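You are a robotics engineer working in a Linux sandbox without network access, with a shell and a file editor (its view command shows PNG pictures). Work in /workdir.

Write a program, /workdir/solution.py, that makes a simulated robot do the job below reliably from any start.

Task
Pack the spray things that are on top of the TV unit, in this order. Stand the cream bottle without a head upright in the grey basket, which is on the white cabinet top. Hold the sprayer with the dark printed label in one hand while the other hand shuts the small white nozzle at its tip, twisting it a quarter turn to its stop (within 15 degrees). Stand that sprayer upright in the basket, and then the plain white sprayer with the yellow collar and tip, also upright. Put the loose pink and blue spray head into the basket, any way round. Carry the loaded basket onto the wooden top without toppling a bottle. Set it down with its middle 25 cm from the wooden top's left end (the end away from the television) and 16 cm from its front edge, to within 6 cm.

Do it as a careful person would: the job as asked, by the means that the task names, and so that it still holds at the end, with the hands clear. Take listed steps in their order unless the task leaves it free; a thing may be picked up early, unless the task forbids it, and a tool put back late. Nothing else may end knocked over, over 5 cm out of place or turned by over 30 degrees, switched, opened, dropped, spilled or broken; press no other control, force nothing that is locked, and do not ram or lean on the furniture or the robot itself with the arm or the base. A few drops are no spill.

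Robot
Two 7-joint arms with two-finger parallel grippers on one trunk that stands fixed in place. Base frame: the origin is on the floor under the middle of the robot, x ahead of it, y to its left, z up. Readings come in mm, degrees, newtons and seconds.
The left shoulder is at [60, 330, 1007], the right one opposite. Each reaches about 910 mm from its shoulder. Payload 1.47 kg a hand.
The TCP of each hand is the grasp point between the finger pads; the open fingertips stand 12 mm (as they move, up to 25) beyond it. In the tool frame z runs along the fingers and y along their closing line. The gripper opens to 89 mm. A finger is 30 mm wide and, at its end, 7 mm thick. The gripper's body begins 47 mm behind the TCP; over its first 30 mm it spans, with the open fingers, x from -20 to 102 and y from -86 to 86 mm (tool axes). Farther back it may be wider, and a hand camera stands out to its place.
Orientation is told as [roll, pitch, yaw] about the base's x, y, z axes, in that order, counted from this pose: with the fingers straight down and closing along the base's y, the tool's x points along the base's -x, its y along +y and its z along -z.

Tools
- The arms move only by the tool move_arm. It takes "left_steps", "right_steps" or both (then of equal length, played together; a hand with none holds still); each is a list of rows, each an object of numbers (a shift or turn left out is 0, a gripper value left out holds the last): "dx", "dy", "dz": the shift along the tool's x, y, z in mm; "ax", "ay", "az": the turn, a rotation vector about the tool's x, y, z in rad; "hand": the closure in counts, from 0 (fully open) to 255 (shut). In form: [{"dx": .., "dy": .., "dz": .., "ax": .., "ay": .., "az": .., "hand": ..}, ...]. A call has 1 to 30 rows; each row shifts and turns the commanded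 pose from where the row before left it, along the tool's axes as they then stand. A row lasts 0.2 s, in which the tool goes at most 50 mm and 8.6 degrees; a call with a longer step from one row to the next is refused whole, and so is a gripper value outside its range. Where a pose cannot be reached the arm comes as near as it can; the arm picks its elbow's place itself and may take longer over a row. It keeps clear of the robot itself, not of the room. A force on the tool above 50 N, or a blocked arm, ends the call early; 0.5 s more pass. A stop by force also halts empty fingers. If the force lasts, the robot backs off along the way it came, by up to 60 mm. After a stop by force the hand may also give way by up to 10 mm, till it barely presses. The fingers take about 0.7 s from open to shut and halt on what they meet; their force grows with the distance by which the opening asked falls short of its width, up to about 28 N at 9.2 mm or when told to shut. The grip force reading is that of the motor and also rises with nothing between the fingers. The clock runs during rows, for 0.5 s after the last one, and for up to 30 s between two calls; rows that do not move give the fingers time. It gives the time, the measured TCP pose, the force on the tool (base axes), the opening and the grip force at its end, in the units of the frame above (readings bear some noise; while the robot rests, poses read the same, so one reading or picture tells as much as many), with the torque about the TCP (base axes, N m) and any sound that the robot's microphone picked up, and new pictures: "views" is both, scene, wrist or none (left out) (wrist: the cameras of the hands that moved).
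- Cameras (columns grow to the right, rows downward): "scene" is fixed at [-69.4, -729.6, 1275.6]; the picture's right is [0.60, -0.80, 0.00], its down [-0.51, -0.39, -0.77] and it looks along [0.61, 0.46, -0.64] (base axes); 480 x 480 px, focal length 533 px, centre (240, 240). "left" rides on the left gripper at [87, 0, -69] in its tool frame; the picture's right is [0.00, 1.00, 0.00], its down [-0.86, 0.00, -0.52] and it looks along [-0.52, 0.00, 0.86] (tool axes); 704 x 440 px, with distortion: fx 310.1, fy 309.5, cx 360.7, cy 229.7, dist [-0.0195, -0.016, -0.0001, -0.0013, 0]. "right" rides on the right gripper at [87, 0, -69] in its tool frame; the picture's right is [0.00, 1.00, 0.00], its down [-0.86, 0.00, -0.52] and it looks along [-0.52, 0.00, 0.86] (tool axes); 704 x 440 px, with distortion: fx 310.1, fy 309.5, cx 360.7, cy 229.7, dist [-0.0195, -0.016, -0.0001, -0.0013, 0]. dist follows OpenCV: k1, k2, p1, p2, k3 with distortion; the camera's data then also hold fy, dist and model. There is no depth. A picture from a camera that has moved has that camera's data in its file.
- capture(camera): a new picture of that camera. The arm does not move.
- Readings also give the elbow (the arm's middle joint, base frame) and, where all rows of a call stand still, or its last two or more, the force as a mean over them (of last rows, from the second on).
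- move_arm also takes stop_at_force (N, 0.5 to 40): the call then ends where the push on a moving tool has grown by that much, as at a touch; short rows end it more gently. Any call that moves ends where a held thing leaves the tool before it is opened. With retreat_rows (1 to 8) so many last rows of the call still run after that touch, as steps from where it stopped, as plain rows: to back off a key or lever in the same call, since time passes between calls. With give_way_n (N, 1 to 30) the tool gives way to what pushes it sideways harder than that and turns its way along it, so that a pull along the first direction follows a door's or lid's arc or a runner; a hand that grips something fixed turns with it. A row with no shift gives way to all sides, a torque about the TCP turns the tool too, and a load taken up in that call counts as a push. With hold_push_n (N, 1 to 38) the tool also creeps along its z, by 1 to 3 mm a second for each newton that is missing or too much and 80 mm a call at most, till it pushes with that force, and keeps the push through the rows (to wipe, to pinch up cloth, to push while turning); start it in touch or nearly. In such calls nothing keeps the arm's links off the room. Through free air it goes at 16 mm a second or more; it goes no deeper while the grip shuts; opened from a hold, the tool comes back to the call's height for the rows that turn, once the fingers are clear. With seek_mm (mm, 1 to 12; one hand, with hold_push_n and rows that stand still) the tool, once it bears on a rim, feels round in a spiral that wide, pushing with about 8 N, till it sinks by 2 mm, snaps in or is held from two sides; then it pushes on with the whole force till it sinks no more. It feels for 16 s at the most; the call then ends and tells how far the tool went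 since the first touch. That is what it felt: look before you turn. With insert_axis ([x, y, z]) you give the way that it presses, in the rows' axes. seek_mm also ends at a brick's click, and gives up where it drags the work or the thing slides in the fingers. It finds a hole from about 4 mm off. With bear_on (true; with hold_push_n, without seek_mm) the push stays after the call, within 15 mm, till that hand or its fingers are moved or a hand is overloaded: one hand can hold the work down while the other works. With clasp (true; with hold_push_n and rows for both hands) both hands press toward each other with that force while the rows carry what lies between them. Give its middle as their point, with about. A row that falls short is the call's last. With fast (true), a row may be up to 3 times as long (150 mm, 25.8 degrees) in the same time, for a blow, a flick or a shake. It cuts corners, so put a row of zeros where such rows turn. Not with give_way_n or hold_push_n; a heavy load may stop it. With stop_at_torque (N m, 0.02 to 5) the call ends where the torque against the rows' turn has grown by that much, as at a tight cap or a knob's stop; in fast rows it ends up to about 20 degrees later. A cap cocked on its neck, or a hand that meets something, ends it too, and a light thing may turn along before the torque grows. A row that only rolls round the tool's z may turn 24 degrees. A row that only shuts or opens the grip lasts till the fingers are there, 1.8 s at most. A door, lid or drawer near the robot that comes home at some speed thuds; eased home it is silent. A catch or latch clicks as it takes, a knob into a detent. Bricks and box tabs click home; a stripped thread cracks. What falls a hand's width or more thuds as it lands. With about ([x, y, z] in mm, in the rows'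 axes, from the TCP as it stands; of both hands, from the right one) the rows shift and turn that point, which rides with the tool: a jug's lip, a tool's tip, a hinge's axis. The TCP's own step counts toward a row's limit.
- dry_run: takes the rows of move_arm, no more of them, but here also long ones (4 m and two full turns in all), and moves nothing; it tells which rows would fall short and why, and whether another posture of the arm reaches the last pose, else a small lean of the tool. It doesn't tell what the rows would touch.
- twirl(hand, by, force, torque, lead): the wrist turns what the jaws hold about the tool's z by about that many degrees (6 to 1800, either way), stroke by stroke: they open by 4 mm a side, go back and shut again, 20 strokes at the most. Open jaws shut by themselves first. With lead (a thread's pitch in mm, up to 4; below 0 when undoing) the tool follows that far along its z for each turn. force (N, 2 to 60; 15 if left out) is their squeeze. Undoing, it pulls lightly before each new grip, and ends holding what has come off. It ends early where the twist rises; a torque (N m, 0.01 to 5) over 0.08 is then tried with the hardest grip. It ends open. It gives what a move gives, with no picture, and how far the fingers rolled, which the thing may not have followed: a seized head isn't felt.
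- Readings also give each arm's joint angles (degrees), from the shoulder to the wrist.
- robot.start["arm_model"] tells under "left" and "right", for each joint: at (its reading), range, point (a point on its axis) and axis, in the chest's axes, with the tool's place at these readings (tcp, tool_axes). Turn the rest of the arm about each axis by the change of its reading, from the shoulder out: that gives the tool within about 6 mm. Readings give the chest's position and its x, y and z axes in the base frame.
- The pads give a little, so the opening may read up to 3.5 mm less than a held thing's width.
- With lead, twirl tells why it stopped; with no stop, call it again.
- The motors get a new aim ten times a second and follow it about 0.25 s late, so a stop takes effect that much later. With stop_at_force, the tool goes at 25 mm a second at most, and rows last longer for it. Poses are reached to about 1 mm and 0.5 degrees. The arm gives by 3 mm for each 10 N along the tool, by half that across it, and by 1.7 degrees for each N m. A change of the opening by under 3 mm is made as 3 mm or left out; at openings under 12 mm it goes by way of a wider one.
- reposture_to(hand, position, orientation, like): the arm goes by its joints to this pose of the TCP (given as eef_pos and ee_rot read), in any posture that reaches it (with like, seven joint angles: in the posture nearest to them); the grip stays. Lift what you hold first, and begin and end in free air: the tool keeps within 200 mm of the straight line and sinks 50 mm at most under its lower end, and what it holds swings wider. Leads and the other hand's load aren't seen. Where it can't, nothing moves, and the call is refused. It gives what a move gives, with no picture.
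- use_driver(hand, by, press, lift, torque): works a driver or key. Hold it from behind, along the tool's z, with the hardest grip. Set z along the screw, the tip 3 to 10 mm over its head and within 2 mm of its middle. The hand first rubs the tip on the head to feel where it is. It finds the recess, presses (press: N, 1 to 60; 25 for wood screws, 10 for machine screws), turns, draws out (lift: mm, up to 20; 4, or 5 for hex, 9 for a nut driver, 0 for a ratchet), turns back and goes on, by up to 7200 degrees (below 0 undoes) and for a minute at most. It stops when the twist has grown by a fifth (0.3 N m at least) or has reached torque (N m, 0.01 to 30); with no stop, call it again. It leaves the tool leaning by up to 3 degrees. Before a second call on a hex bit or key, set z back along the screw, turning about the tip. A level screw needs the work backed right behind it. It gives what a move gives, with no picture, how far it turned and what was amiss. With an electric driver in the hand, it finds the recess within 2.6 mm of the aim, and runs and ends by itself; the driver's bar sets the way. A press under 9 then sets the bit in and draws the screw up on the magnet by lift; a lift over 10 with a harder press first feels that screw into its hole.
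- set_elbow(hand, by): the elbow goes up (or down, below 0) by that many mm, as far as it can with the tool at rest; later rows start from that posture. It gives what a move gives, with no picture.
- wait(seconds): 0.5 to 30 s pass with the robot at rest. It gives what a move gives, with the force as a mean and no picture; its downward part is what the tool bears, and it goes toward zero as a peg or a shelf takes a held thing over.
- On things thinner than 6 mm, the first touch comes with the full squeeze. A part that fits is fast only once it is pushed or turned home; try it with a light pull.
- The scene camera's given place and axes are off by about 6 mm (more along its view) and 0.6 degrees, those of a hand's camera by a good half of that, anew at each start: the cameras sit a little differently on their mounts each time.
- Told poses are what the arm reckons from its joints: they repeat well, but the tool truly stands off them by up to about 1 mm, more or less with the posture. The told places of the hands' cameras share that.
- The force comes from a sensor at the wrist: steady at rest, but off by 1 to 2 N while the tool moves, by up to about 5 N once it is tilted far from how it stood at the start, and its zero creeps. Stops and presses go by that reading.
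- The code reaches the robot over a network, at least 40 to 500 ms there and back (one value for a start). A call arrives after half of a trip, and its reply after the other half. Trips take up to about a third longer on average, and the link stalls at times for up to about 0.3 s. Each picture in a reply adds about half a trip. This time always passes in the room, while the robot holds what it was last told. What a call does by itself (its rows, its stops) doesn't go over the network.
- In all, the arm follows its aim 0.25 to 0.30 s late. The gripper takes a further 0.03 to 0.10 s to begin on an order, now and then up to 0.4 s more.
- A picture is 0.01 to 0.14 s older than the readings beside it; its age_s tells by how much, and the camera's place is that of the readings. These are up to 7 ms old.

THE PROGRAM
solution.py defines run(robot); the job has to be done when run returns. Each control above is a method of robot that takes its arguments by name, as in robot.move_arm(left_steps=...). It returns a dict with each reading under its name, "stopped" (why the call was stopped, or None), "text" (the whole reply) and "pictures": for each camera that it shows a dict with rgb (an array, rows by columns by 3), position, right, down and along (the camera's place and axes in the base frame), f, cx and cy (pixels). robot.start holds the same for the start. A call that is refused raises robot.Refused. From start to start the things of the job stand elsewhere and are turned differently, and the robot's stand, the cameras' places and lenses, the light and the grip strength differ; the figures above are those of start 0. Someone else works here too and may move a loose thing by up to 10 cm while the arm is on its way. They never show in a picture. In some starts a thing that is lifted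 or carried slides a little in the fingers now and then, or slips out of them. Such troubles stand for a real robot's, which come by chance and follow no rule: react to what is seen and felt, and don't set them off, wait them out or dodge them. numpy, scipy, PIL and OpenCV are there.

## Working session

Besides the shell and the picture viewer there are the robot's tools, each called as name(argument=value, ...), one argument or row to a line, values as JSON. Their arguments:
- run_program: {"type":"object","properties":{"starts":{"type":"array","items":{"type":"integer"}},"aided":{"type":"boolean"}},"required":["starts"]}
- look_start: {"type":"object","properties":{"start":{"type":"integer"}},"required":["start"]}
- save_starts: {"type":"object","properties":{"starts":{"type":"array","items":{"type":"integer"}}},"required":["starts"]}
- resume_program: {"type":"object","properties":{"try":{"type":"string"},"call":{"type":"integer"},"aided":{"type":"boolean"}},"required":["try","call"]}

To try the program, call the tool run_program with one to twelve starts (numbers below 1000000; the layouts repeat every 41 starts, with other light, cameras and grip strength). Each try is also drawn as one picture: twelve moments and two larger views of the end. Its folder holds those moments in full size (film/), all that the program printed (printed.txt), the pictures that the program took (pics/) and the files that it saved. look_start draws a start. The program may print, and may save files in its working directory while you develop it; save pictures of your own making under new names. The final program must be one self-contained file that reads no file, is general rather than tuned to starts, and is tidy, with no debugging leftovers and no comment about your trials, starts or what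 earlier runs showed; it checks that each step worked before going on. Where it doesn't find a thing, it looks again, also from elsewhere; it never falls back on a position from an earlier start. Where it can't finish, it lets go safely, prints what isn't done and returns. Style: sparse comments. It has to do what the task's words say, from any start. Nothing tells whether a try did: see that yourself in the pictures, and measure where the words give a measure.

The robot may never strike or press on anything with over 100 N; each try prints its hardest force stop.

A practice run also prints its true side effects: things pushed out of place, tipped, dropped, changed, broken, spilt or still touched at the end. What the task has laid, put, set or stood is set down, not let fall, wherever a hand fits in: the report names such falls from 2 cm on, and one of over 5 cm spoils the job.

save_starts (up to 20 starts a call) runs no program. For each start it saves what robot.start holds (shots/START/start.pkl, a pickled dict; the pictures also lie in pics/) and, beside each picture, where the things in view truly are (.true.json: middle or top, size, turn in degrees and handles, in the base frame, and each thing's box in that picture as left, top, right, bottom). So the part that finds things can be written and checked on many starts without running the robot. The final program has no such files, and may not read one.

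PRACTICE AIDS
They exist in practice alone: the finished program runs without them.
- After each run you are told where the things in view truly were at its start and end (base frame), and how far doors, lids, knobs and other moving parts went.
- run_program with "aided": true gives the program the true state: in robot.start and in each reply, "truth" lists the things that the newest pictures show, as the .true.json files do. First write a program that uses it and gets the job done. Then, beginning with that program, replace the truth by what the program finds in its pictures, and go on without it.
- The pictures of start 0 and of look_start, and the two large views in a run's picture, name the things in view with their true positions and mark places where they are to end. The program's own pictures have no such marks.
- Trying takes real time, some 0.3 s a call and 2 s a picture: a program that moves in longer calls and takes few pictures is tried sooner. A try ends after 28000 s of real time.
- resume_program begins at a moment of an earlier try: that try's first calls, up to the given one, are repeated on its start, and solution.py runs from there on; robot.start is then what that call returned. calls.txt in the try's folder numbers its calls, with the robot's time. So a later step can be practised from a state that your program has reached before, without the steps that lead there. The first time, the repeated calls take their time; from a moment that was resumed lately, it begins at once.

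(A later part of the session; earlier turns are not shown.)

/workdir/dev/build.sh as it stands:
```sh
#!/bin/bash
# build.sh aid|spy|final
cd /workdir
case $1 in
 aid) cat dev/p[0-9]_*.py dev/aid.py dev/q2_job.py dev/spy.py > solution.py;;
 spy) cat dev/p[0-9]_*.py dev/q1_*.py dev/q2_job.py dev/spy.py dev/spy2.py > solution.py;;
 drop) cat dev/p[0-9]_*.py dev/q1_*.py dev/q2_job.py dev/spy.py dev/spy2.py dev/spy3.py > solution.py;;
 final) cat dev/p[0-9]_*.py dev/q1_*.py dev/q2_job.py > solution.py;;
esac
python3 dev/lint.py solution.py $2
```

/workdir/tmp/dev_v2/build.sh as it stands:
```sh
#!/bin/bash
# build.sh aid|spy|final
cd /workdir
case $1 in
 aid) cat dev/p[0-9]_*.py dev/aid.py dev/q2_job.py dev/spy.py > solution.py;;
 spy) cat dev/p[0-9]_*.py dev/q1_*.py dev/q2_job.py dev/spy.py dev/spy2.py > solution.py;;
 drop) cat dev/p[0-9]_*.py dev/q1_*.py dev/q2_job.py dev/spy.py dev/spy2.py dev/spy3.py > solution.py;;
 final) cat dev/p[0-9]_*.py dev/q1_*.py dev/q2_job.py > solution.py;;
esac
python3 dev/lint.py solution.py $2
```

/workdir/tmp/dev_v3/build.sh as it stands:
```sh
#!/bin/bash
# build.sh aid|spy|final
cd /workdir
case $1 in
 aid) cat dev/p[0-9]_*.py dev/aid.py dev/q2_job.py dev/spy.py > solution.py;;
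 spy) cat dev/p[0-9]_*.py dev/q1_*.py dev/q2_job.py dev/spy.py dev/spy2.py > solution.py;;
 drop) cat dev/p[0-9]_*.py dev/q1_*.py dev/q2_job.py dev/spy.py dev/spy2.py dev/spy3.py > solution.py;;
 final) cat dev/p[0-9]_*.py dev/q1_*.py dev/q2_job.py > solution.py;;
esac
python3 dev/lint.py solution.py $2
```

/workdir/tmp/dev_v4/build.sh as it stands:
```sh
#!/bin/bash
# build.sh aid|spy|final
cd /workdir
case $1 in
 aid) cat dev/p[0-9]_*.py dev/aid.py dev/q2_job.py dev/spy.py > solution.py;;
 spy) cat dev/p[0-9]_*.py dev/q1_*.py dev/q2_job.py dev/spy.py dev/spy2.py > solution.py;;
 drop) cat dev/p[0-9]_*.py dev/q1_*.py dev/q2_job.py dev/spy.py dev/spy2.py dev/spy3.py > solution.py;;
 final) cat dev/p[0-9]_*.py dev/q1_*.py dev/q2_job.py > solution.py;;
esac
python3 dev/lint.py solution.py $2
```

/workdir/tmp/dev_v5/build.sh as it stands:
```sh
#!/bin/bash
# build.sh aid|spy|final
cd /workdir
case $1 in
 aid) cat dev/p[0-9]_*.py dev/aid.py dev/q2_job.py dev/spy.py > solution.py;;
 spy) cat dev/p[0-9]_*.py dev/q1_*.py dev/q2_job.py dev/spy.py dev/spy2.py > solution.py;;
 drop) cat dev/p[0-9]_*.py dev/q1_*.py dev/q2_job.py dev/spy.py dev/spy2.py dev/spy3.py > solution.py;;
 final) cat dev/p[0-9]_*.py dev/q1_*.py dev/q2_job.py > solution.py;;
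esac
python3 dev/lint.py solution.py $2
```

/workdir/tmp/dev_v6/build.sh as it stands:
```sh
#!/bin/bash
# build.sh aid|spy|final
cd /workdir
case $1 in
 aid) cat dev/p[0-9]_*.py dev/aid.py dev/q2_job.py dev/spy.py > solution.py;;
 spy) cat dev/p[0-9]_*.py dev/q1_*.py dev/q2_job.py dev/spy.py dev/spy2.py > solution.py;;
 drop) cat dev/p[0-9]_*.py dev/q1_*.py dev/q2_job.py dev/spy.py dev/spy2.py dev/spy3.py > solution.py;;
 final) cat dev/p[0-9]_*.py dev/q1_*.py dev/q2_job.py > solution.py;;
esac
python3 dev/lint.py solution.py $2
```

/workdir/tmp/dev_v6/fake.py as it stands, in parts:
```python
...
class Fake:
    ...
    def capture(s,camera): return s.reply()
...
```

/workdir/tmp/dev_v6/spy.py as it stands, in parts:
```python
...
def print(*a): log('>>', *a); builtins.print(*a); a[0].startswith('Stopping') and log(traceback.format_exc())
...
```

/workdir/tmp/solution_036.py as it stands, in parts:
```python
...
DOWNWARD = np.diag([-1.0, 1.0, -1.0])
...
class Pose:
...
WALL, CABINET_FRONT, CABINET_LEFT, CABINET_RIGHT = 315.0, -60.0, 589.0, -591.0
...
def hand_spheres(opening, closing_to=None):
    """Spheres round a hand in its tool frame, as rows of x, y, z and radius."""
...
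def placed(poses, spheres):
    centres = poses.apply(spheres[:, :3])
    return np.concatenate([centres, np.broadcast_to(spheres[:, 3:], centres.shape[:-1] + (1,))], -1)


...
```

```bash
cd /workdir; grep -v "^   " runs/041_start2054/log.txt | grep -v " wait " | cut -c1-120 | sed -n '24,135p'
```

```text
24 look r detect/study_head/look_at/look
PLAN the cream bottle left w 37 cost 0.5 heading -46 tilt 35 goal [524.3 118.2 423. ] tilt 0 sway [0. 0. 0.]
25 t91 r close_on/park/travel [ 392.6 -409.1  860.2] F [ 0.3  0.2 -0.3] o 89.0 1.0  
26 t93 l spy_close/close_on/grip [393.4 410.  860. ] F [ 0.5  0.3 -0.9] o 65.9   
27 t95 l spy_close/close_on/travel [ 439.3 -136.3  692.2] F [ 0.5 -0.5 -0.7] o 65.9 4.0  
28 look l pick/spy_close/close_on/look
29 t98 l close_on/glide/glide_together [ 439.2 -138.9  637.2] F [ 0.6 -0.2 -0.4] o 65.9   
30 look l pick/spy_close/close_on/look
31 t101 l close_on/glide/glide_together [ 456.5 -153.5  606.2] F [ 0.3  0.1 -0.8] o 65.9   
32 t103 l close_on/glide/glide_together [ 469.6 -170.2  575.3] F [ 0.8 -0.2 -0.3] o 65.9   
33 t105 l spy_close/close_on/shut [ 469.5 -170.2  574.5] F [ 0.6  0.2 -0.1] o 38.4   
34 t107 l pick/glide/glide_together [ 469.5 -170.7  697.1] F [ 0.6 -0.4 -1. ] o 38.4   
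35 t109 l pack/set_down/travel [522.3 119.8 697.7] F [ 0.1 -0.1 -0.3] o 37.1 1.0  
36 look l pack/set_down/look
37 t113 l set_down/glide/glide_together [522.2 119.1 697.4] F [ 0.4  0.2 -1. ] o 37.1   
38 t118 l set_down/glide/glide_together [522.9 120.2 586. ] F [ 0.1 -0.2 -0.5] o 37.1   
39 t121 l set_down/glide/glide_together [523.4 119.3 561.7] F [-0.1  0.1 -0.4] o 37.1  stopped in row 11 (left hand): th
40 t123 l set_down/withdraw/grip [522.  120.  561.9] F [ 0.3 -0.1 -0.1] o 65.9   
41 t125 l withdraw/glide/glide_together [485.6 141.8 698.4] F [ 0.   0.1 -0.6] o 65.9   
42 look l pack/find_all/find/look
PLAN the labelled sprayer right w 19 cost 0.8 heading 89 tilt 23 goal [442.1 204.8 423. ] tilt 0 sway [0. 0. 0.]
43 t131 l close_on/park/travel [393.1 408.7 860. ] F [ 0.4 -0.1 -0.7] o 65.9 1.0  
44 t132 r spy_close/close_on/grip [ 393.3 -409.5  860.1] F [0.2 0.  0.1] o 51.8   
45 t136 r spy_close/close_on/travel [ 446.3 -333.7  707.6] F [ 0.1 -0.2  0.1] o 51.8 1.0  
46 look r pick/spy_close/close_on/look
47 t139 r close_on/glide/glide_together [ 447.1 -319.8  674. ] F [ 0.1  0.  -0.2] o 51.8   
48 t141 r close_on/glide/glide_together [ 445.9 -304.1  639.1] F [-0.1 -0.1  0. ] o 51.8   
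49 t143 r spy_close/close_on/shut [ 446.1 -304.3  639.3] F [ 0.2 -0.2  0.1] o 18.9   
50 t145 r pick/glide/glide_together [ 446.2 -303.7  762.6] F [ 0.2 -0.2 -0.3] o 18.9   
51 t148 r pack/shut_nozzle/travel [ 484.9 -184.2  683.8] F [-0.1 -0.4 -0.2] o 18.9 1.0  
52 t150 l pack/shut_nozzle/grip [392.9 410.1 860.1] F [ 0.2  0.1 -0.4] o 32.0   
53 t154 l pack/shut_nozzle/travel [522.8 -84.3 718.9] F [ 0.6  0.4 -0.1] o 32.0 1.0  
54 look r pack/shut_nozzle/look
55 look l pack/shut_nozzle/look
56 t157 l shut_nozzle/glide/glide_together [ 510.1 -117.7  703.7] F [ 0.3 -0.2 -0.2] o 32.0   
57 t159 l pinch_nozzle/glide/glide_together [ 503.4 -136.9  696.7] F [ 0.6 -0.4 -0.6] o 32.0   
58 t160 l shut_nozzle/pinch_nozzle/shut [ 502.9 -136.8  697.1] F [-1.  -0.3  1.3] o 14.7   
60 t163 l twist/glide/glide_together [ 502.6 -137.   697.3] F [-1.1  0.   0.6] o 14.7   
62 t166 l twist/glide/glide_together [ 502.8 -137.   697.6] F [-0.7  0.1  2.1] o 14.7   
64 t168 l twist/glide/glide_together [ 502.4 -136.9  697.5] F [-0.6  1.   2.2] o 14.7   
66 t171 l twist/glide/glide_together [ 502.8 -136.7  697.9] F [-0.6 -0.4  1.3] o 14.7   
68 t174 l twist/glide/glide_together [ 503.  -136.8  698.2] F [-1.3 -0.9  1. ] o 14.7   
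70 t176 l twist/glide/glide_together [ 502.5 -136.8  698. ] F [-1.2 -0.2  0.6] o 14.7   
72 t179 l twist/glide/glide_together [ 502.4 -137.1  698. ] F [-1.5 -0.1  1.3] o 14.7   
74 t182 l twist/glide/glide_together [ 502.1 -136.6  698.1] F [-2.  -1.1 -0.1] o 14.7   
76 t184 l twist/glide/glide_together [ 502.1 -136.8  697.7] F [-0.5 -0.4  0.1] o 14.7   
78 t187 l pack/shut_nozzle/grip [ 502.2 -136.9  697.9] F [ 0.8 -0.1 -0.6] o 31.7   
79 t189 l shut_nozzle/glide/glide_together [521.3 -83.6 720.5] F [ 0.7 -0.1 -0.5] o 31.7   
80 t192 l shut_nozzle/park/travel [392.8 410.1 860.7] F [ 0.2 -0.5 -0.3] o 31.7 0.0  
81 t196 r pack/set_down/travel [457.9 117.  912.4] F [ 0.3 -0.5 -0.4] o 18.9 0.0  
82 t198 r pack/set_down/travel [448.7 218.2 762.5] F [ 0.3 -0.3 -0.4] o 18.9 1.0  
83 look r pack/set_down/look
84 t202 l check_hold/side_view/travel [450.3 337.8 763.2] F [ 0.5 -1.  -0.3] o 31.7 1.0  
85 look l set_down/check_hold/side_view/look
86 t205 l side_view/park/travel [391.4 421.4 860.4] F [ 1.  -0.5 -0.7] o 31.7 0.0  
87 t207 r set_down/glide/glide_together [448.2 217.1 762.4] F [ 0.3 -0.1 -0.1] o 18.9   
88 t213 r set_down/glide/glide_together [448.3 217.4 650.9] F [ 0.1 -0.5  0.1] o 18.9   
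89 t216 r set_down/glide/glide_together [447.9 216.8 620.1] F [ 0.4 -0.4  0.8] o 18.9  stopped in row 12 (right hand): t
90 t218 r set_down/withdraw/grip [447.9 216.8 620. ] F [ 0.2 -0.2  0.2] o 51.8   
91 t220 r withdraw/glide/glide_together [433.3 190.  693.6] F [ 0.4 -0.4  0.1] o 51.8   
92 look r pack/find_all/find/look
PLAN the plain sprayer right w 19 cost 0.7 heading 90 tilt 24 goal [440.8  33.4 423. ] tilt 0 sway [0. 0. 0.]
93 t226 r spy_close/close_on/travel [ 447.9 -504.4  708. ] F [-0.1 -0.3 -0.1] o 51.8 1.0  
94 look r pick/spy_close/close_on/look
95 t229 r close_on/glide/glide_together [ 447.6 -489.6  673.2] F [ 0.3 -0.2  0.3] o 51.8   
96 t231 r close_on/glide/glide_together [ 446.6 -473.7  639.5] F [ 0.2 -0.1  0.2] o 51.8   
97 t233 r spy_close/close_on/shut [ 446.3 -473.9  639.6] F [0.1 0.  0.2] o 18.9   
98 t235 r pick/glide/glide_together [ 446.8 -474.6  762.5] F [ 0.2 -0.1 -0.3] o 18.9   
99 t238 r pack/set_down/travel [425.9  37.  762.5] F [ 0.1  0.3 -0.7] o 18.9 2.0  
100 look r pack/set_down/look
101 t241 r set_down/glide/glide_together [429.   34.3 762. ] F [-0.8  0.9 -0.6] o 18.9   
102 t246 r set_down/glide/glide_together [428.1  33.9 650.8] F [-0.2  0.4 -0.8] o 18.9   
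103 t250 r set_down/glide/glide_together [429.6  33.  620.7] F [-0.4 -0.1  0.2] o 18.9  stopped in row 12 (right hand): 
104 t251 r set_down/withdraw/grip [429.1  34.  620.5] F [-0.4  0.1 -0.5] o 51.8   
105 t253 r withdraw/glide/glide_together [457.8  25.3 695. ] F [-0.2  0.2 -0.4] o 51.8   
106 look r pack/find_all/find/look
PLAN the pink and blue spray head right w 4.4 cost 1.8 heading 68 tilt 58 goal [538.  21. 517.] tilt 180 sway [-35.4 -35
107 t261 r spy_close/close_on/grip [458.   25.7 695.3] F [-0.2  0.1 -0.2] o 38.1   
108 t267 r spy_close/close_on/travel [ 648.3 -217.   685.1] F [ 0.  -1.   1.3] o 38.1 1.0  
109 look r pick/spy_close/close_on/look
110 t270 r close_on/glide/glide_together [ 648.5 -216.2  569.8] F [ 0.3 -0.9  1.6] o 38.1   
111 look r pick/spy_close/close_on/look
112 t273 r close_on/glide/glide_together [ 659.2 -186.7  549. ] F [ 0.2 -1.   0.9] o 38.1   
113 t276 r close_on/glide/glide_together [ 670.6 -158.7  528.3] F [ 0.1 -1.   1.1] o 38.1   
114 t277 r spy_close/close_on/shut [ 670.4 -158.6  528.4] F [ 0.3 -1.   1.2] o 4.5   
115 t280 r pick/glide/glide_together [ 635.2 -194.5  764.4] F [-0.2 -0.7  0.7] o 4.5   
116 t283 r pack/set_down/travel [545.2  39.7 822.5] F [ 0.4 -0.1 -0.5] o 4.5 2.0  
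117 look r pack/set_down/look
118 t288 l check_hold/side_view/travel [577.8 158.  841.1] F [ 0.6  0.1 -0.2] o 31.7 0.0  
119 look l set_down/check_hold/side_view/look
120 t292 l side_view/park/travel [392.1 421.3 860.6] F [ 0.7 -0.5 -0.2] o 31.7 1.0  
121 t296 r set_down/glide/glide_together [543.   42.5 821.7] F [ 0.2 -0.1 -0.4] o 4.5   
122 t305 r set_down/glide/glide_together [543.2  42.9 617.7] F [ 0.3  0.1 -0.1] o 4.5   
123 t308 r set_down/glide/glide_together [543.3  43.4 589.6] F [0.2 0.1 0.2] o 4.5  stopped in row 12 (right hand): the 
124 t310 r set_down/withdraw/grip [543.5  43.3 589.6] F [ 0.4 -0.1 -0.1] o 38.1   
125 t312 r withdraw/glide/glide_together [534.4  29.8 698.1] F [ 0.4 -0.1  0. ] o 38.1   
126 look r pack/find_all/find/look
127 t315 r review/look_at/travel [412.7 158.3 783.8] F [-0.1 -0.1  0.3] o 38.1 0.0  
128 look r review/look_at/look
PLAN the basket left w 3.2 cost 6.0 heading -139 tilt 20 goal [ 545.4 -304.6  442. ] tilt 0 sway 0
129 t323 r close_on/park/travel [ 391.1 -421.2  859.4] F [ 0.3  0.2 -0.3] o 38.1 1.0  
130 t326 l spy_close/close_on/travel [500.8 299.6 695.1] F [ 0.2 -0.7 -0.6] o 31.7 1.0  
131 look l move_basket/spy_close/close_on/look
132 t329 l close_on/glide/glide_together [503.2 292.1 585.4] F [ 0.7  0.  -0.1] o 31.7   
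133 look l move_basket/spy_close/close_on/look
134 t332 l close_on/glide/glide_together [491.3 285.2 549.9] F [ 0.3 -0.1 -0.2] o 31.7   
135 t335 l close_on/glide/glide_together [480.  275.7 515.4] F [ 0.5  0.1 -0.3] o 31.7   
136 t336 l spy_close/close_on/shut [479.9 276.  515.5] F [ 0.3  0.4 -0.5] o 6.1   
PLAN the basket right w 3.2 cost 6.0 heading 40 tilt 20 goal [ 545.4 -304.6  442. ] tilt 0 sway 0
137 t337 r spy_close/close_on/grip [ 391.3 -421.2  859.5] F [0.5 0.  0. ] o 30.1   
138 t340 r spy_close/close_on/travel [465.6 -61.8 695.1] F [ 0.3 -0.3  0.3] o 30.1 5.0  
139 look r move_basket/spy_close/close_on/look
```

```bash
cd /workdir; cat > tmp/probe.py <<'EOF'
def run(robot):
    s = robot.start
    print(s.get("stopped"))
    for k in s:
        if k.startswith("right_") or k == "time" or k in ("left_eef_pos", "left_joint angles"): print(k, s[k])
    for cam in ("scene", "right", "left"): robot.capture(camera=cam)
EOF
cp tmp/probe.py solution.py
```

```text
(no output)
```

resume_program(
  try="040_start2054",
  call=117,
)

```text
start 2054: the program ran to its end; ended at 300 s after 3 calls; force stops 0; side effects: bottle/cap is still touched; picture: runs/042_start2054/film.png
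truly, at the start (base frame, mm): spray bottle middle [471.0, -172.0, 519.0], turned 93.0 degrees; grey basket top [485.0, 117.0, 423.0], turned 90.0 degrees; garden sprayer middle [448.0, -320.0, 519.0], turned -90.0 degrees; triggerless white spray head nozzle middle [448.0, -271.0, 645.0], turned to 90.0 degrees (shut 0.0, open 90.0); triggerless sprayer middle [448.0, -490.0, 519.0], turned -90.0 degrees; pink and blue spray head middle [669.0, -100.0, 485.0], turned -3.0 degrees; basket middle [485.0, 117.0, 473.0], turned 90.0 degrees; wooden tv unit top top [560.0, -340.0, 442.0], turned -90.0 degrees; triggerless white spray head middle [448.0, -316.0, 550.0], turned -90.0 degrees; triggerless yellow-tipped spray head nozzle middle [448.0, -441.0, 645.0], turned to 90.0 degrees (shut 0.0, open 90.0); tv light switch middle [703.0, 20.0, 625.0], turned to 6.0 degrees (shut -6.0, open 6.0); wall lights switch middle [703.0, 51.0, 625.0], turned to 6.0 degrees (shut -6.0, open 6.0); ceiling light switch middle [703.0, 82.0, 625.0], turned to 6.0 degrees (shut -6.0, open 6.0); triggerless yellow-tipped spray head middle [448.0, -486.0, 550.0], turned -90.0 degrees; pink and blue spray head trigger middle [650.0, -56.0, 452.0], turned to -0.0 degrees (shut 0.0, open 20.0)
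truly, at the end (base frame, mm): spray bottle middle [444.0, 205.0, 500.0], turned 176.0 degrees; grey basket top [485.0, 117.0, 423.0], turned 90.0 degrees; garden sprayer middle [524.0, 119.0, 500.0], turned -120.0 degrees; triggerless white spray head nozzle middle [549.0, 161.0, 626.0], turned to 0.0 degrees (shut 0.0, open 90.0); triggerless sprayer middle [445.0, 31.0, 500.0], turned -15.0 degrees; pink and blue spray head middle [549.0, -75.0, 712.0], turned 54.0 degrees; basket middle [485.0, 117.0, 473.0], turned 90.0 degrees; pink and blue spray head trigger middle [511.0, -73.0, 668.0], turned to -0.0 degrees (shut 0.0, open 20.0); pink and blue spray head nozzle middle [486.0, -77.0, 643.0], turned to 90.0 degrees (shut 0.0, open 90.0); tv light switch middle [703.0, 20.0, 625.0], turned to 6.0 degrees (shut -6.0, open 6.0); wall lights switch middle [703.0, 51.0, 625.0], turned to 6.0 degrees (shut -6.0, open 6.0); ceiling light switch middle [703.0, 82.0, 625.0], turned to 6.0 degrees (shut -6.0, open 6.0); triggerless yellow-tipped spray head middle [442.0, 32.0, 531.0], turned -15.0 degrees; triggerless yellow-tipped spray head nozzle middle [398.0, 44.0, 626.0], turned to 90.0 degrees (shut 0.0, open 90.0); triggerless white spray head middle [526.0, 123.0, 531.0], turned -120.0 degrees; basket middle [370.0, 850.0, 813.0], turned -4.0 degrees
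truly, parts that move: triggerless white spray head nozzle turns from 0 (shut) to 90 (open) degrees: 90 at the start, -0 to 90 on the way, 0 at the end; triggerless yellow-tipped spray head nozzle turns from 0 (shut) to 90 (open) degrees: 90 at the start, 90 to 90 on the way, 90 at the end; tv light switch turns from -6 (shut) to 6 (open) degrees: 6 at the start, 6 to 6 on the way, 6 at the end; wall lights switch turns from -6 (shut) to 6 (open) degrees: 6 at the start, 6 to 6 on the way, 6 at the end; ceiling light switch turns from -6 (shut) to 6 (open) degrees: 6 at the start, 6 to 6 on the way, 6 at the end; pink and blue spray head trigger turns from 0 (shut) to 20 (open) degrees: -0 at the start, -0 to -0 on the way, -0 at the end; pink and blue spray head nozzle turns from 0 (shut) to 90 (open) degrees: 90 at the start, 90 to 90 on the way, 90 at the end; left white drawer slides from 0 (shut) to 260 (open) mm: 0 at the start, 0 to 0 on the way, 0 at the end
stopped (right hand): the arm was blocked (hand on something outside); the commanded pose is now the measured one
time 298.2
left_eef_pos [393.1, 409.3, 860.1]
left_joint angles [-12.8, -20.9, -1.7, 160.1, 3.9, 31.5, -17.6]
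right_eef_pos [587.6, -95.8, 769.3]
right_ee_rot [38.3, -13.6, 44.7]
right_contact_force [0.0, 0.2, 0.1]
right_moment [-0.06, -0.01, 0.01]
right_opening 4.5
right_grasp_force 18.0
right_joint angles [-0.6, 46.2, 14.8, 90.1, 31.6, 61.9, 122.1]
right_elbow [307.1, -319.0, 1173.0]
```

```bash
cd /workdir; ls runs/042_start2054 runs/042_start2054/pics | tail -30; cat > tmp/b1.py <<'EOF'
import sys; sys.path.insert(0,'tmp')
import numpy as np, pickle
from solution_036 import *
np.set_printoptions(precision=1,suppress=True,linewidth=160)
P=Pose(np.array([587.6,-95.8,769.3]),Rotation.from_euler("xyz",[38.3,-13.6,44.7],True).as_matrix()@DOWNWARD)
s=placed(P,hand_spheres(4.5))
print('wall x',560-160+WALL)
for a,b in list(zip(hand_spheres(4.5),s))[-7:]: print(a,b,'gap to wall %.1f'%(560-160+WALL-b[0]-b[3]))
print(P.R)
EOF
python3 tmp/b1.py; cat dev/p2_kin.py
```

```text
runs/042_start2054:
calls.txt
film
film.png
pics
printed.txt
solution.py

runs/042_start2054/pics:
146_scene.json
146_scene.png
147_right.json
147_right.png
148_left.json
148_left.png
wall x 715.0
[  0.   0. -78.  23.] [ 611.4 -140.3  828.8   23. ] gap to wall 80.6
[   0.    0. -185.   49.] [ 644.  -201.3  910.4   49. ] gap to wall 22.0
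[   0.    0. -235.   54.] [ 659.2 -229.8  948.6   54. ] gap to wall 1.8
[ -45.    0. -150.   27.] [ 664.4 -150.6  894.3   27. ] gap to wall 23.6
[ 86.   0. -73.  24.] [ 550.4 -196.2  804.8   24. ] gap to wall 140.6
[ 62.   0. -95.  15.] [ 573.7 -192.4  827.2   15. ] gap to wall 126.3
[  40.    0. -115.   15.] [ 595.  -188.7  847.6   15. ] gap to wall 105.0
[[-0.7 -0.7 -0.3]
 [-0.7  0.5  0.6]
 [-0.2  0.6 -0.8]]


# ---------------------------------------------------------------- kinematics

def spin(R):
    """Rotation vectors of turns by less than half a circle."""
    skew = (R - np.swapaxes(R, -1, -2))[..., [2, 0, 1], [1, 2, 0]]
    return unit(skew) * np.arctan2(norm(skew), np.trace(R, axis1=-2, axis2=-1) - 1)[..., None]


class Kinematics:
    def __init__(self, model, chest):
        self.zero = np.array(model["at"])
        self.low, self.high = np.array(model["range"]).T
        self.points = chest.apply(np.array(model["point"]))
        self.axes = unit(model["axis"]) @ chest.R.T
        self.tool = chest @ Pose(model["tcp"], Rotation.from_matrix(np.array(model["tool_axes"]).T).as_matrix())
        self.cross = np.cross(np.eye(3), self.axes[:, None])
        self.shoulder = self.points[0]
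        self.sense = np.sign(self.axes[0, 2])

    def forward(self, q):
        """The tool's poses and the joints' points and axes for rows of joint angles."""
        angle = np.radians(q - self.zero)[..., None, None]
        turns = np.eye(3) + np.sin(angle) * self.cross + (1 - np.cos(angle)) * (self.cross @ self.cross)
        R, shift = np.eye(3)[None], np.zeros((len(q), 3))
        points, axes = np.empty((len(q), 7, 3)), np.empty((len(q), 7, 3))
        for i in range(7):
            points[:, i], axes[:, i] = R @ self.points[i] + shift, R @ self.axes[i]
            R = R @ turns[:, i]
            shift = points[:, i] - R @ self.points[i]
        return Pose(R @ self.tool.p + shift, R @ self.tool.R), points, axes

    def solve(self, goal, q, rest=None, rounds=32):
        """Joint angles for the goals, from the seeds q; the free elbow is drawn toward rest."""
        q = np.array(q, float)
        pull = np.array([0.0, 0.0, 1.0, 0.0, 0.6, 0.0, 0.0])
        for k in range(rounds):
            tool, points, axes = self.forward(q)
            error = np.c_[(goal.p - tool.p) / 300, spin(goal.R @ tool.inverse.R)]
            J = np.concatenate([np.cross(axes, tool.p[:, None] - points) / 300, axes], 2)
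            drift = np.zeros_like(q)
            if rest is not None and k < rounds - 8:
                cramp = np.maximum(self.low + 25 - q, 0) - np.maximum(q - self.high + 25, 0)
                drift = np.radians(0.25 * pull * (rest - q) + 0.5 * cramp)
            residue = error - np.einsum("nij,ni->nj", J, drift)
            damped = np.swapaxes(J, 1, 2) @ J + 4e-4 * np.eye(6)
            step = drift + (J @ np.linalg.solve(damped, residue[..., None]))[..., 0]
            step *= np.minimum(1, 0.35 / (np.abs(step).max(1, keepdims=True) + 1e-9))
            if rest is None and np.abs(error).max() < 5e-4:
                break
            q = np.clip(q + np.degrees(step), self.low + 4, self.high - 4)
        return q, np.abs(error).max(1) < 2e-3

    def seeds(self, goal):
        """Elbow-up postures near each goal: with a straight wrist, and with the wrist bent either way."""
        upper, fore = 298.0, 351.0
        reach = goal.backed(247).p - self.shoulder
        out, drop = norm(reach[:, :2]) - 60, -reach[:, 2]
        span = np.clip(np.hypot(out, drop), 200, upper + fore - 5)
        q = np.zeros((len(reach), 7))
        q[:, 0] = self.sense * bearing(reach)
        raised = np.arccos((upper**2 + span**2 - fore**2) / (2 * upper * span))
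        q[:, 1] = 80 + np.degrees(np.arctan2(drop, out) - raised)
        q[:, 3] = 203 - np.degrees(np.arccos((upper**2 + fore**2 - span**2) / (2 * upper * fore)))
        tool, _, axes = self.forward(q)
        bend = np.cross(axes[:, 5], tool.R[..., 2])
        ahead, down, aside = (np.sum(goal.R[..., 2] * v, 1) for v in (tool.R[..., 2], bend, np.cross(axes[:, 4], bend)))
        q = np.array([q, q, q])
        q[0, :, 5] = np.degrees(np.arctan2(down, ahead))
        for seed, sign in zip(q[1:], (1, -1)):
            seed[:, 4], seed[:, 5] = np.degrees([np.arctan2(sign * aside, sign * down),
                                                 sign * np.arctan2(np.hypot(down, aside), ahead)])
        for seed in q:
            tool, _, axes = self.forward(seed)
            seed[:, 6] = np.degrees(np.arctan2(np.sum(np.cross(tool.R[..., 0], goal.R[..., 0]) * axes[:, 6], 1),
                                               np.sum(tool.R[..., 0] * goal.R[..., 0], 1)))
        return np.clip(q.reshape(-1, 7), self.low + 10, self.high - 10)

    def strain(self, q):
        """Grows toward the joints' ends, the stretched arm and twisted postures."""
        cramp = np.maximum(30 - np.minimum(q - self.low, self.high - q), 0) / [16, 16, 16, 24, 16, 16, 16]
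        stretch = np.where(q[:, 3] < 36, np.inf, np.maximum(75 - q[:, 3], 0) / 22)
        return (cramp**2).sum(1) + stretch**2 + (q[:, 2] / 80) ** 2 + (q[:, 4] / 110) ** 2

    def postures(self, goal):
        """The easiest posture for each goal, and its strain (infinite out of reach)."""
        each = np.arange(len(goal))
        q, reached = self.solve(goal[np.tile(each, 3)], self.seeds(goal), rest=np.zeros(7))
        strain = np.where(reached, self.strain(q), np.inf)
        best = strain.reshape(3, -1).argmin(0) * len(each) + each
        return q[best], strain[best]
```

View /workdir/runs/042_start2054/film.png

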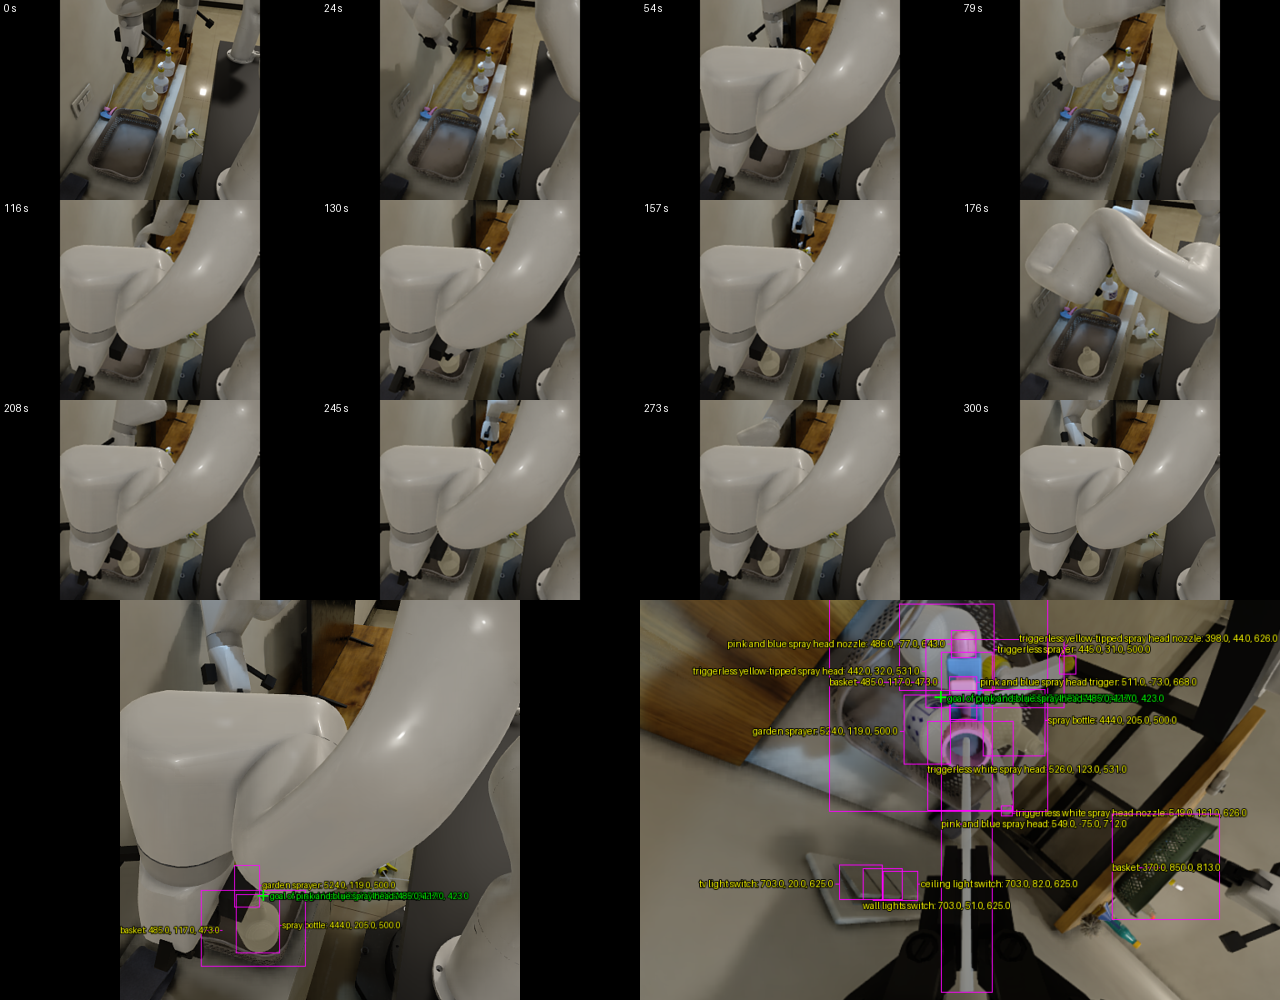

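```bash
cd /workdir; cat > solution.py <<'EOF'
def run(robot):
    s = robot.start
    print(s.get("stopped"))
    for k in ("time", "right_eef_pos", "right_ee_rot", "right_joint angles", "right_contact_force", "chest position", "chest axes"): print(k, s[k])
EOF
```

```text
(no output)
```

resume_program(
  try="040_start2054",
  call=115,
)

```text
start 2054: the program ran to its end; ended at 293 s after 0 calls; force stops 0; side effects: bottle/cap is still touched; picture: runs/043_start2054/film.png
truly, at the start (base frame, mm): spray bottle middle [471.0, -172.0, 519.0], turned 93.0 degrees; grey basket top [485.0, 117.0, 423.0], turned 90.0 degrees; garden sprayer middle [448.0, -320.0, 519.0], turned -90.0 degrees; triggerless white spray head nozzle middle [448.0, -271.0, 645.0], turned to 90.0 degrees (shut 0.0, open 90.0); triggerless sprayer middle [448.0, -490.0, 519.0], turned -90.0 degrees; pink and blue spray head middle [669.0, -100.0, 485.0], turned -3.0 degrees; basket middle [485.0, 117.0, 473.0], turned 90.0 degrees; wooden tv unit top top [560.0, -340.0, 442.0], turned -90.0 degrees; triggerless white spray head middle [448.0, -316.0, 550.0], turned -90.0 degrees; triggerless yellow-tipped spray head nozzle middle [448.0, -441.0, 645.0], turned to 90.0 degrees (shut 0.0, open 90.0); tv light switch middle [703.0, 20.0, 625.0], turned to 6.0 degrees (shut -6.0, open 6.0); wall lights switch middle [703.0, 51.0, 625.0], turned to 6.0 degrees (shut -6.0, open 6.0); ceiling light switch middle [703.0, 82.0, 625.0], turned to 6.0 degrees (shut -6.0, open 6.0); triggerless yellow-tipped spray head middle [448.0, -486.0, 550.0], turned -90.0 degrees; pink and blue spray head trigger middle [650.0, -56.0, 452.0], turned to -0.0 degrees (shut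 0.0, open 20.0)
truly, at the end (base frame, mm): spray bottle middle [444.0, 205.0, 500.0], turned 176.0 degrees; grey basket top [485.0, 117.0, 423.0], turned 90.0 degrees; garden sprayer middle [524.0, 119.0, 500.0], turned -120.0 degrees; triggerless white spray head nozzle middle [549.0, 161.0, 626.0], turned to 0.0 degrees (shut 0.0, open 90.0); triggerless sprayer middle [445.0, 31.0, 500.0], turned -15.0 degrees; pink and blue spray head middle [633.0, -134.0, 721.0], turned -3.0 degrees; basket middle [485.0, 117.0, 473.0], turned 90.0 degrees; wooden tv unit top top [560.0, -340.0, 442.0], turned -90.0 degrees; pink and blue spray head trigger middle [614.0, -90.0, 688.0], turned to -0.0 degrees (shut 0.0, open 20.0); pink and blue spray head nozzle middle [598.0, -65.0, 668.0], turned to 90.0 degrees (shut 0.0, open 90.0); tv light switch middle [703.0, 20.0, 625.0], turned to 6.0 degrees (shut -6.0, open 6.0); wall lights switch middle [703.0, 51.0, 625.0], turned to 6.0 degrees (shut -6.0, open 6.0); ceiling light switch middle [703.0, 82.0, 625.0], turned to 6.0 degrees (shut -6.0, open 6.0); triggerless yellow-tipped spray head middle [442.0, 32.0, 531.0], turned -15.0 degrees; triggerless yellow-tipped spray head nozzle middle [398.0, 44.0, 626.0], turned to 90.0 degrees (shut 0.0, open 90.0); triggerless white spray head middle [526.0, 123.0, 531.0], turned -120.0 degrees
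truly, parts that move: triggerless white spray head nozzle turns from 0 (shut) to 90 (open) degrees: 90 at the start, -0 to 90 on the way, 0 at the end; triggerless yellow-tipped spray head nozzle turns from 0 (shut) to 90 (open) degrees: 90 at the start, 90 to 90 on the way, 90 at the end; tv light switch turns from -6 (shut) to 6 (open) degrees: 6 at the start, 6 to 6 on the way, 6 at the end; wall lights switch turns from -6 (shut) to 6 (open) degrees: 6 at the start, 6 to 6 on the way, 6 at the end; ceiling light switch turns from -6 (shut) to 6 (open) degrees: 6 at the start, 6 to 6 on the way, 6 at the end; pink and blue spray head trigger turns from 0 (shut) to 20 (open) degrees: -0 at the start, -0 to -0 on the way, -0 at the end; pink and blue spray head nozzle turns from 0 (shut) to 90 (open) degrees: 90 at the start, 90 to 90 on the way, 90 at the end; left white drawer slides from 0 (shut) to 260 (open) mm: 0 at the start, 0 to 0 on the way, 0 at the end
None
time 293.0
right_eef_pos [635.5, -192.0, 763.4]
right_ee_rot [55.7, -11.9, -14.3]
right_joint angles [-30.7, 45.0, 35.5, 111.5, 70.3, 31.8, 117.8]
right_contact_force [-0.1, -0.7, 0.5]
chest position [0.1, 0.2, 1007.1]
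chest axes [[1.0, 0.0, 0.0], [0.0, 1.0, 0.0], [0.0, 0.0, 1.0]]
```

resume_program(
  try="040_start2054",
  call=116,
)

```text
start 2054: the program ran to its end; ended at 296 s after 0 calls; force stops 0; side effects: bottle/cap is still touched; picture: runs/044_start2054/film.png
truly, at the start (base frame, mm): spray bottle middle [471.0, -172.0, 519.0], turned 93.0 degrees; grey basket top [485.0, 117.0, 423.0], turned 90.0 degrees; garden sprayer middle [448.0, -320.0, 519.0], turned -90.0 degrees; triggerless white spray head nozzle middle [448.0, -271.0, 645.0], turned to 90.0 degrees (shut 0.0, open 90.0); triggerless sprayer middle [448.0, -490.0, 519.0], turned -90.0 degrees; pink and blue spray head middle [669.0, -100.0, 485.0], turned -3.0 degrees; basket middle [485.0, 117.0, 473.0], turned 90.0 degrees; wooden tv unit top top [560.0, -340.0, 442.0], turned -90.0 degrees; triggerless white spray head middle [448.0, -316.0, 550.0], turned -90.0 degrees; triggerless yellow-tipped spray head nozzle middle [448.0, -441.0, 645.0], turned to 90.0 degrees (shut 0.0, open 90.0); tv light switch middle [703.0, 20.0, 625.0], turned to 6.0 degrees (shut -6.0, open 6.0); wall lights switch middle [703.0, 51.0, 625.0], turned to 6.0 degrees (shut -6.0, open 6.0); ceiling light switch middle [703.0, 82.0, 625.0], turned to 6.0 degrees (shut -6.0, open 6.0); triggerless yellow-tipped spray head middle [448.0, -486.0, 550.0], turned -90.0 degrees; pink and blue spray head trigger middle [650.0, -56.0, 452.0], turned to -0.0 degrees (shut 0.0, open 20.0)
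truly, at the end (base frame, mm): spray bottle middle [444.0, 205.0, 500.0], turned 176.0 degrees; grey basket top [485.0, 117.0, 423.0], turned 90.0 degrees; garden sprayer middle [524.0, 119.0, 500.0], turned -120.0 degrees; triggerless white spray head nozzle middle [549.0, 161.0, 626.0], turned to 0.0 degrees (shut 0.0, open 90.0); triggerless sprayer middle [445.0, 31.0, 500.0], turned -15.0 degrees; pink and blue spray head middle [565.0, -69.0, 713.0], turned 55.0 degrees; basket middle [485.0, 117.0, 473.0], turned 90.0 degrees; pink and blue spray head trigger middle [528.0, -66.0, 669.0], turned to -0.0 degrees (shut 0.0, open 20.0); pink and blue spray head nozzle middle [504.0, -68.0, 643.0], turned to 90.0 degrees (shut 0.0, open 90.0); tv light switch middle [703.0, 20.0, 625.0], turned to 6.0 degrees (shut -6.0, open 6.0); wall lights switch middle [703.0, 51.0, 625.0], turned to 6.0 degrees (shut -6.0, open 6.0); ceiling light switch middle [703.0, 82.0, 625.0], turned to 6.0 degrees (shut -6.0, open 6.0); triggerless yellow-tipped spray head middle [442.0, 32.0, 531.0], turned -15.0 degrees; triggerless yellow-tipped spray head nozzle middle [398.0, 44.0, 626.0], turned to 90.0 degrees (shut 0.0, open 90.0); triggerless white spray head middle [526.0, 123.0, 531.0], turned -120.0 degrees; basket middle [370.0, 850.0, 813.0], turned -4.0 degrees
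truly, parts that move: triggerless white spray head nozzle turns from 0 (shut) to 90 (open) degrees: 90 at the start, 0 to 90 on the way, 0 at the end; triggerless yellow-tipped spray head nozzle turns from 0 (shut) to 90 (open) degrees: 90 at the start, 90 to 90 on the way, 90 at the end; tv light switch turns from -6 (shut) to 6 (open) degrees: 6 at the start, 6 to 6 on the way, 6 at the end; wall lights switch turns from -6 (shut) to 6 (open) degrees: 6 at the start, 6 to 6 on the way, 6 at the end; ceiling light switch turns from -6 (shut) to 6 (open) degrees: 6 at the start, 6 to 6 on the way, 6 at the end; pink and blue spray head trigger turns from 0 (shut) to 20 (open) degrees: -0 at the start, -0 to -0 on the way, -0 at the end; pink and blue spray head nozzle turns from 0 (shut) to 90 (open) degrees: 90 at the start, 90 to 90 on the way, 90 at the end
stopped (right hand): the arm was blocked; the commanded pose is now the measured one
time 295.7
right_eef_pos [602.6, -92.5, 771.6]
right_ee_rot [38.6, -13.8, 43.4]
right_joint angles [-0.4, 48.3, 14.8, 86.2, 31.6, 63.0, 123.7]
right_contact_force [-0.3, -0.6, -0.5]
chest position [0.0, 0.2, 1007.1]
chest axes [[1.0, 0.0002, 0.0001], [-0.0002, 1.0, 0.0001], [-0.0001, -0.0001, 1.0]]
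```

resume_program(
  try="040_start2054",
  call=118,
)

```text
start 2054: the program ran to its end; ended at 302 s after 0 calls; force stops 0; side effects: bottle/cap is still touched; picture: runs/045_start2054/film.png
truly, at the start (base frame, mm): spray bottle middle [471.0, -172.0, 519.0], turned 93.0 degrees; grey basket top [485.0, 117.0, 423.0], turned 90.0 degrees; garden sprayer middle [448.0, -320.0, 519.0], turned -90.0 degrees; triggerless white spray head nozzle middle [448.0, -271.0, 645.0], turned to 90.0 degrees (shut 0.0, open 90.0); triggerless sprayer middle [448.0, -490.0, 519.0], turned -90.0 degrees; pink and blue spray head middle [669.0, -100.0, 485.0], turned -3.0 degrees; basket middle [485.0, 117.0, 473.0], turned 90.0 degrees; wooden tv unit top top [560.0, -340.0, 442.0], turned -90.0 degrees; triggerless white spray head middle [448.0, -316.0, 550.0], turned -90.0 degrees; triggerless yellow-tipped spray head nozzle middle [448.0, -441.0, 645.0], turned to 90.0 degrees (shut 0.0, open 90.0); tv light switch middle [703.0, 20.0, 625.0], turned to 6.0 degrees (shut -6.0, open 6.0); wall lights switch middle [703.0, 51.0, 625.0], turned to 6.0 degrees (shut -6.0, open 6.0); ceiling light switch middle [703.0, 82.0, 625.0], turned to 6.0 degrees (shut -6.0, open 6.0); triggerless yellow-tipped spray head middle [448.0, -486.0, 550.0], turned -90.0 degrees; pink and blue spray head trigger middle [650.0, -56.0, 452.0], turned to -0.0 degrees (shut 0.0, open 20.0)
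truly, at the end (base frame, mm): spray bottle middle [444.0, 205.0, 500.0], turned 176.0 degrees; grey basket top [485.0, 117.0, 423.0], turned 90.0 degrees; garden sprayer middle [524.0, 119.0, 500.0], turned -120.0 degrees; triggerless white spray head nozzle middle [549.0, 161.0, 626.0], turned to 0.0 degrees (shut 0.0, open 90.0); triggerless sprayer middle [445.0, 31.0, 500.0], turned -15.0 degrees; pink and blue spray head middle [528.0, 15.0, 750.0], turned -180.0 degrees; basket middle [485.0, 117.0, 473.0], turned 90.0 degrees; wooden tv unit top top [560.0, -340.0, 442.0], turned -90.0 degrees; pink and blue spray head trigger middle [553.0, 15.0, 697.0], turned to -0.0 degrees (shut 0.0, open 20.0); pink and blue spray head nozzle middle [573.0, 15.0, 668.0], turned to 90.0 degrees (shut 0.0, open 90.0); triggerless yellow-tipped spray head nozzle middle [398.0, 44.0, 626.0], turned to 90.0 degrees (shut 0.0, open 90.0); triggerless yellow-tipped spray head middle [442.0, 32.0, 531.0], turned -15.0 degrees; triggerless white spray head middle [526.0, 123.0, 531.0], turned -120.0 degrees; basket middle [370.0, 850.0, 813.0], turned -4.0 degrees
truly, parts that move: triggerless white spray head nozzle turns from 0 (shut) to 90 (open) degrees: 90 at the start, 0 to 90 on the way, 0 at the end; triggerless yellow-tipped spray head nozzle turns from 0 (shut) to 90 (open) degrees: 90 at the start, 90 to 90 on the way, 90 at the end; tv light switch turns from -6 (shut) to 6 (open) degrees: 6 at the start, 6 to 6 on the way, 6 at the end; wall lights switch turns from -6 (shut) to 6 (open) degrees: 6 at the start, 6 to 6 on the way, 6 at the end; ceiling light switch turns from -6 (shut) to 6 (open) degrees: 6 at the start, 6 to 6 on the way, 6 at the end; pink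 and blue spray head trigger turns from 0 (shut) to 20 (open) degrees: -0 at the start, -0 to -0 on the way, -0 at the end; pink and blue spray head nozzle turns from 0 (shut) to 90 (open) degrees: 90 at the start, 90 to 90 on the way, 90 at the end
None
time 301.6
right_eef_pos [517.6, 15.6, 821.2]
right_ee_rot [0.2, -12.0, 178.0]
right_joint angles [32.1, 36.3, 3.1, 89.3, 5.8, 64.3, 33.8]
right_contact_force [0.4, 0.4, -0.6]
chest position [0.1, 0.2, 1007.1]
chest axes [[1.0, 0.0, 0.0], [0.0, 1.0, 0.0], [0.0, 0.0, 1.0]]
```

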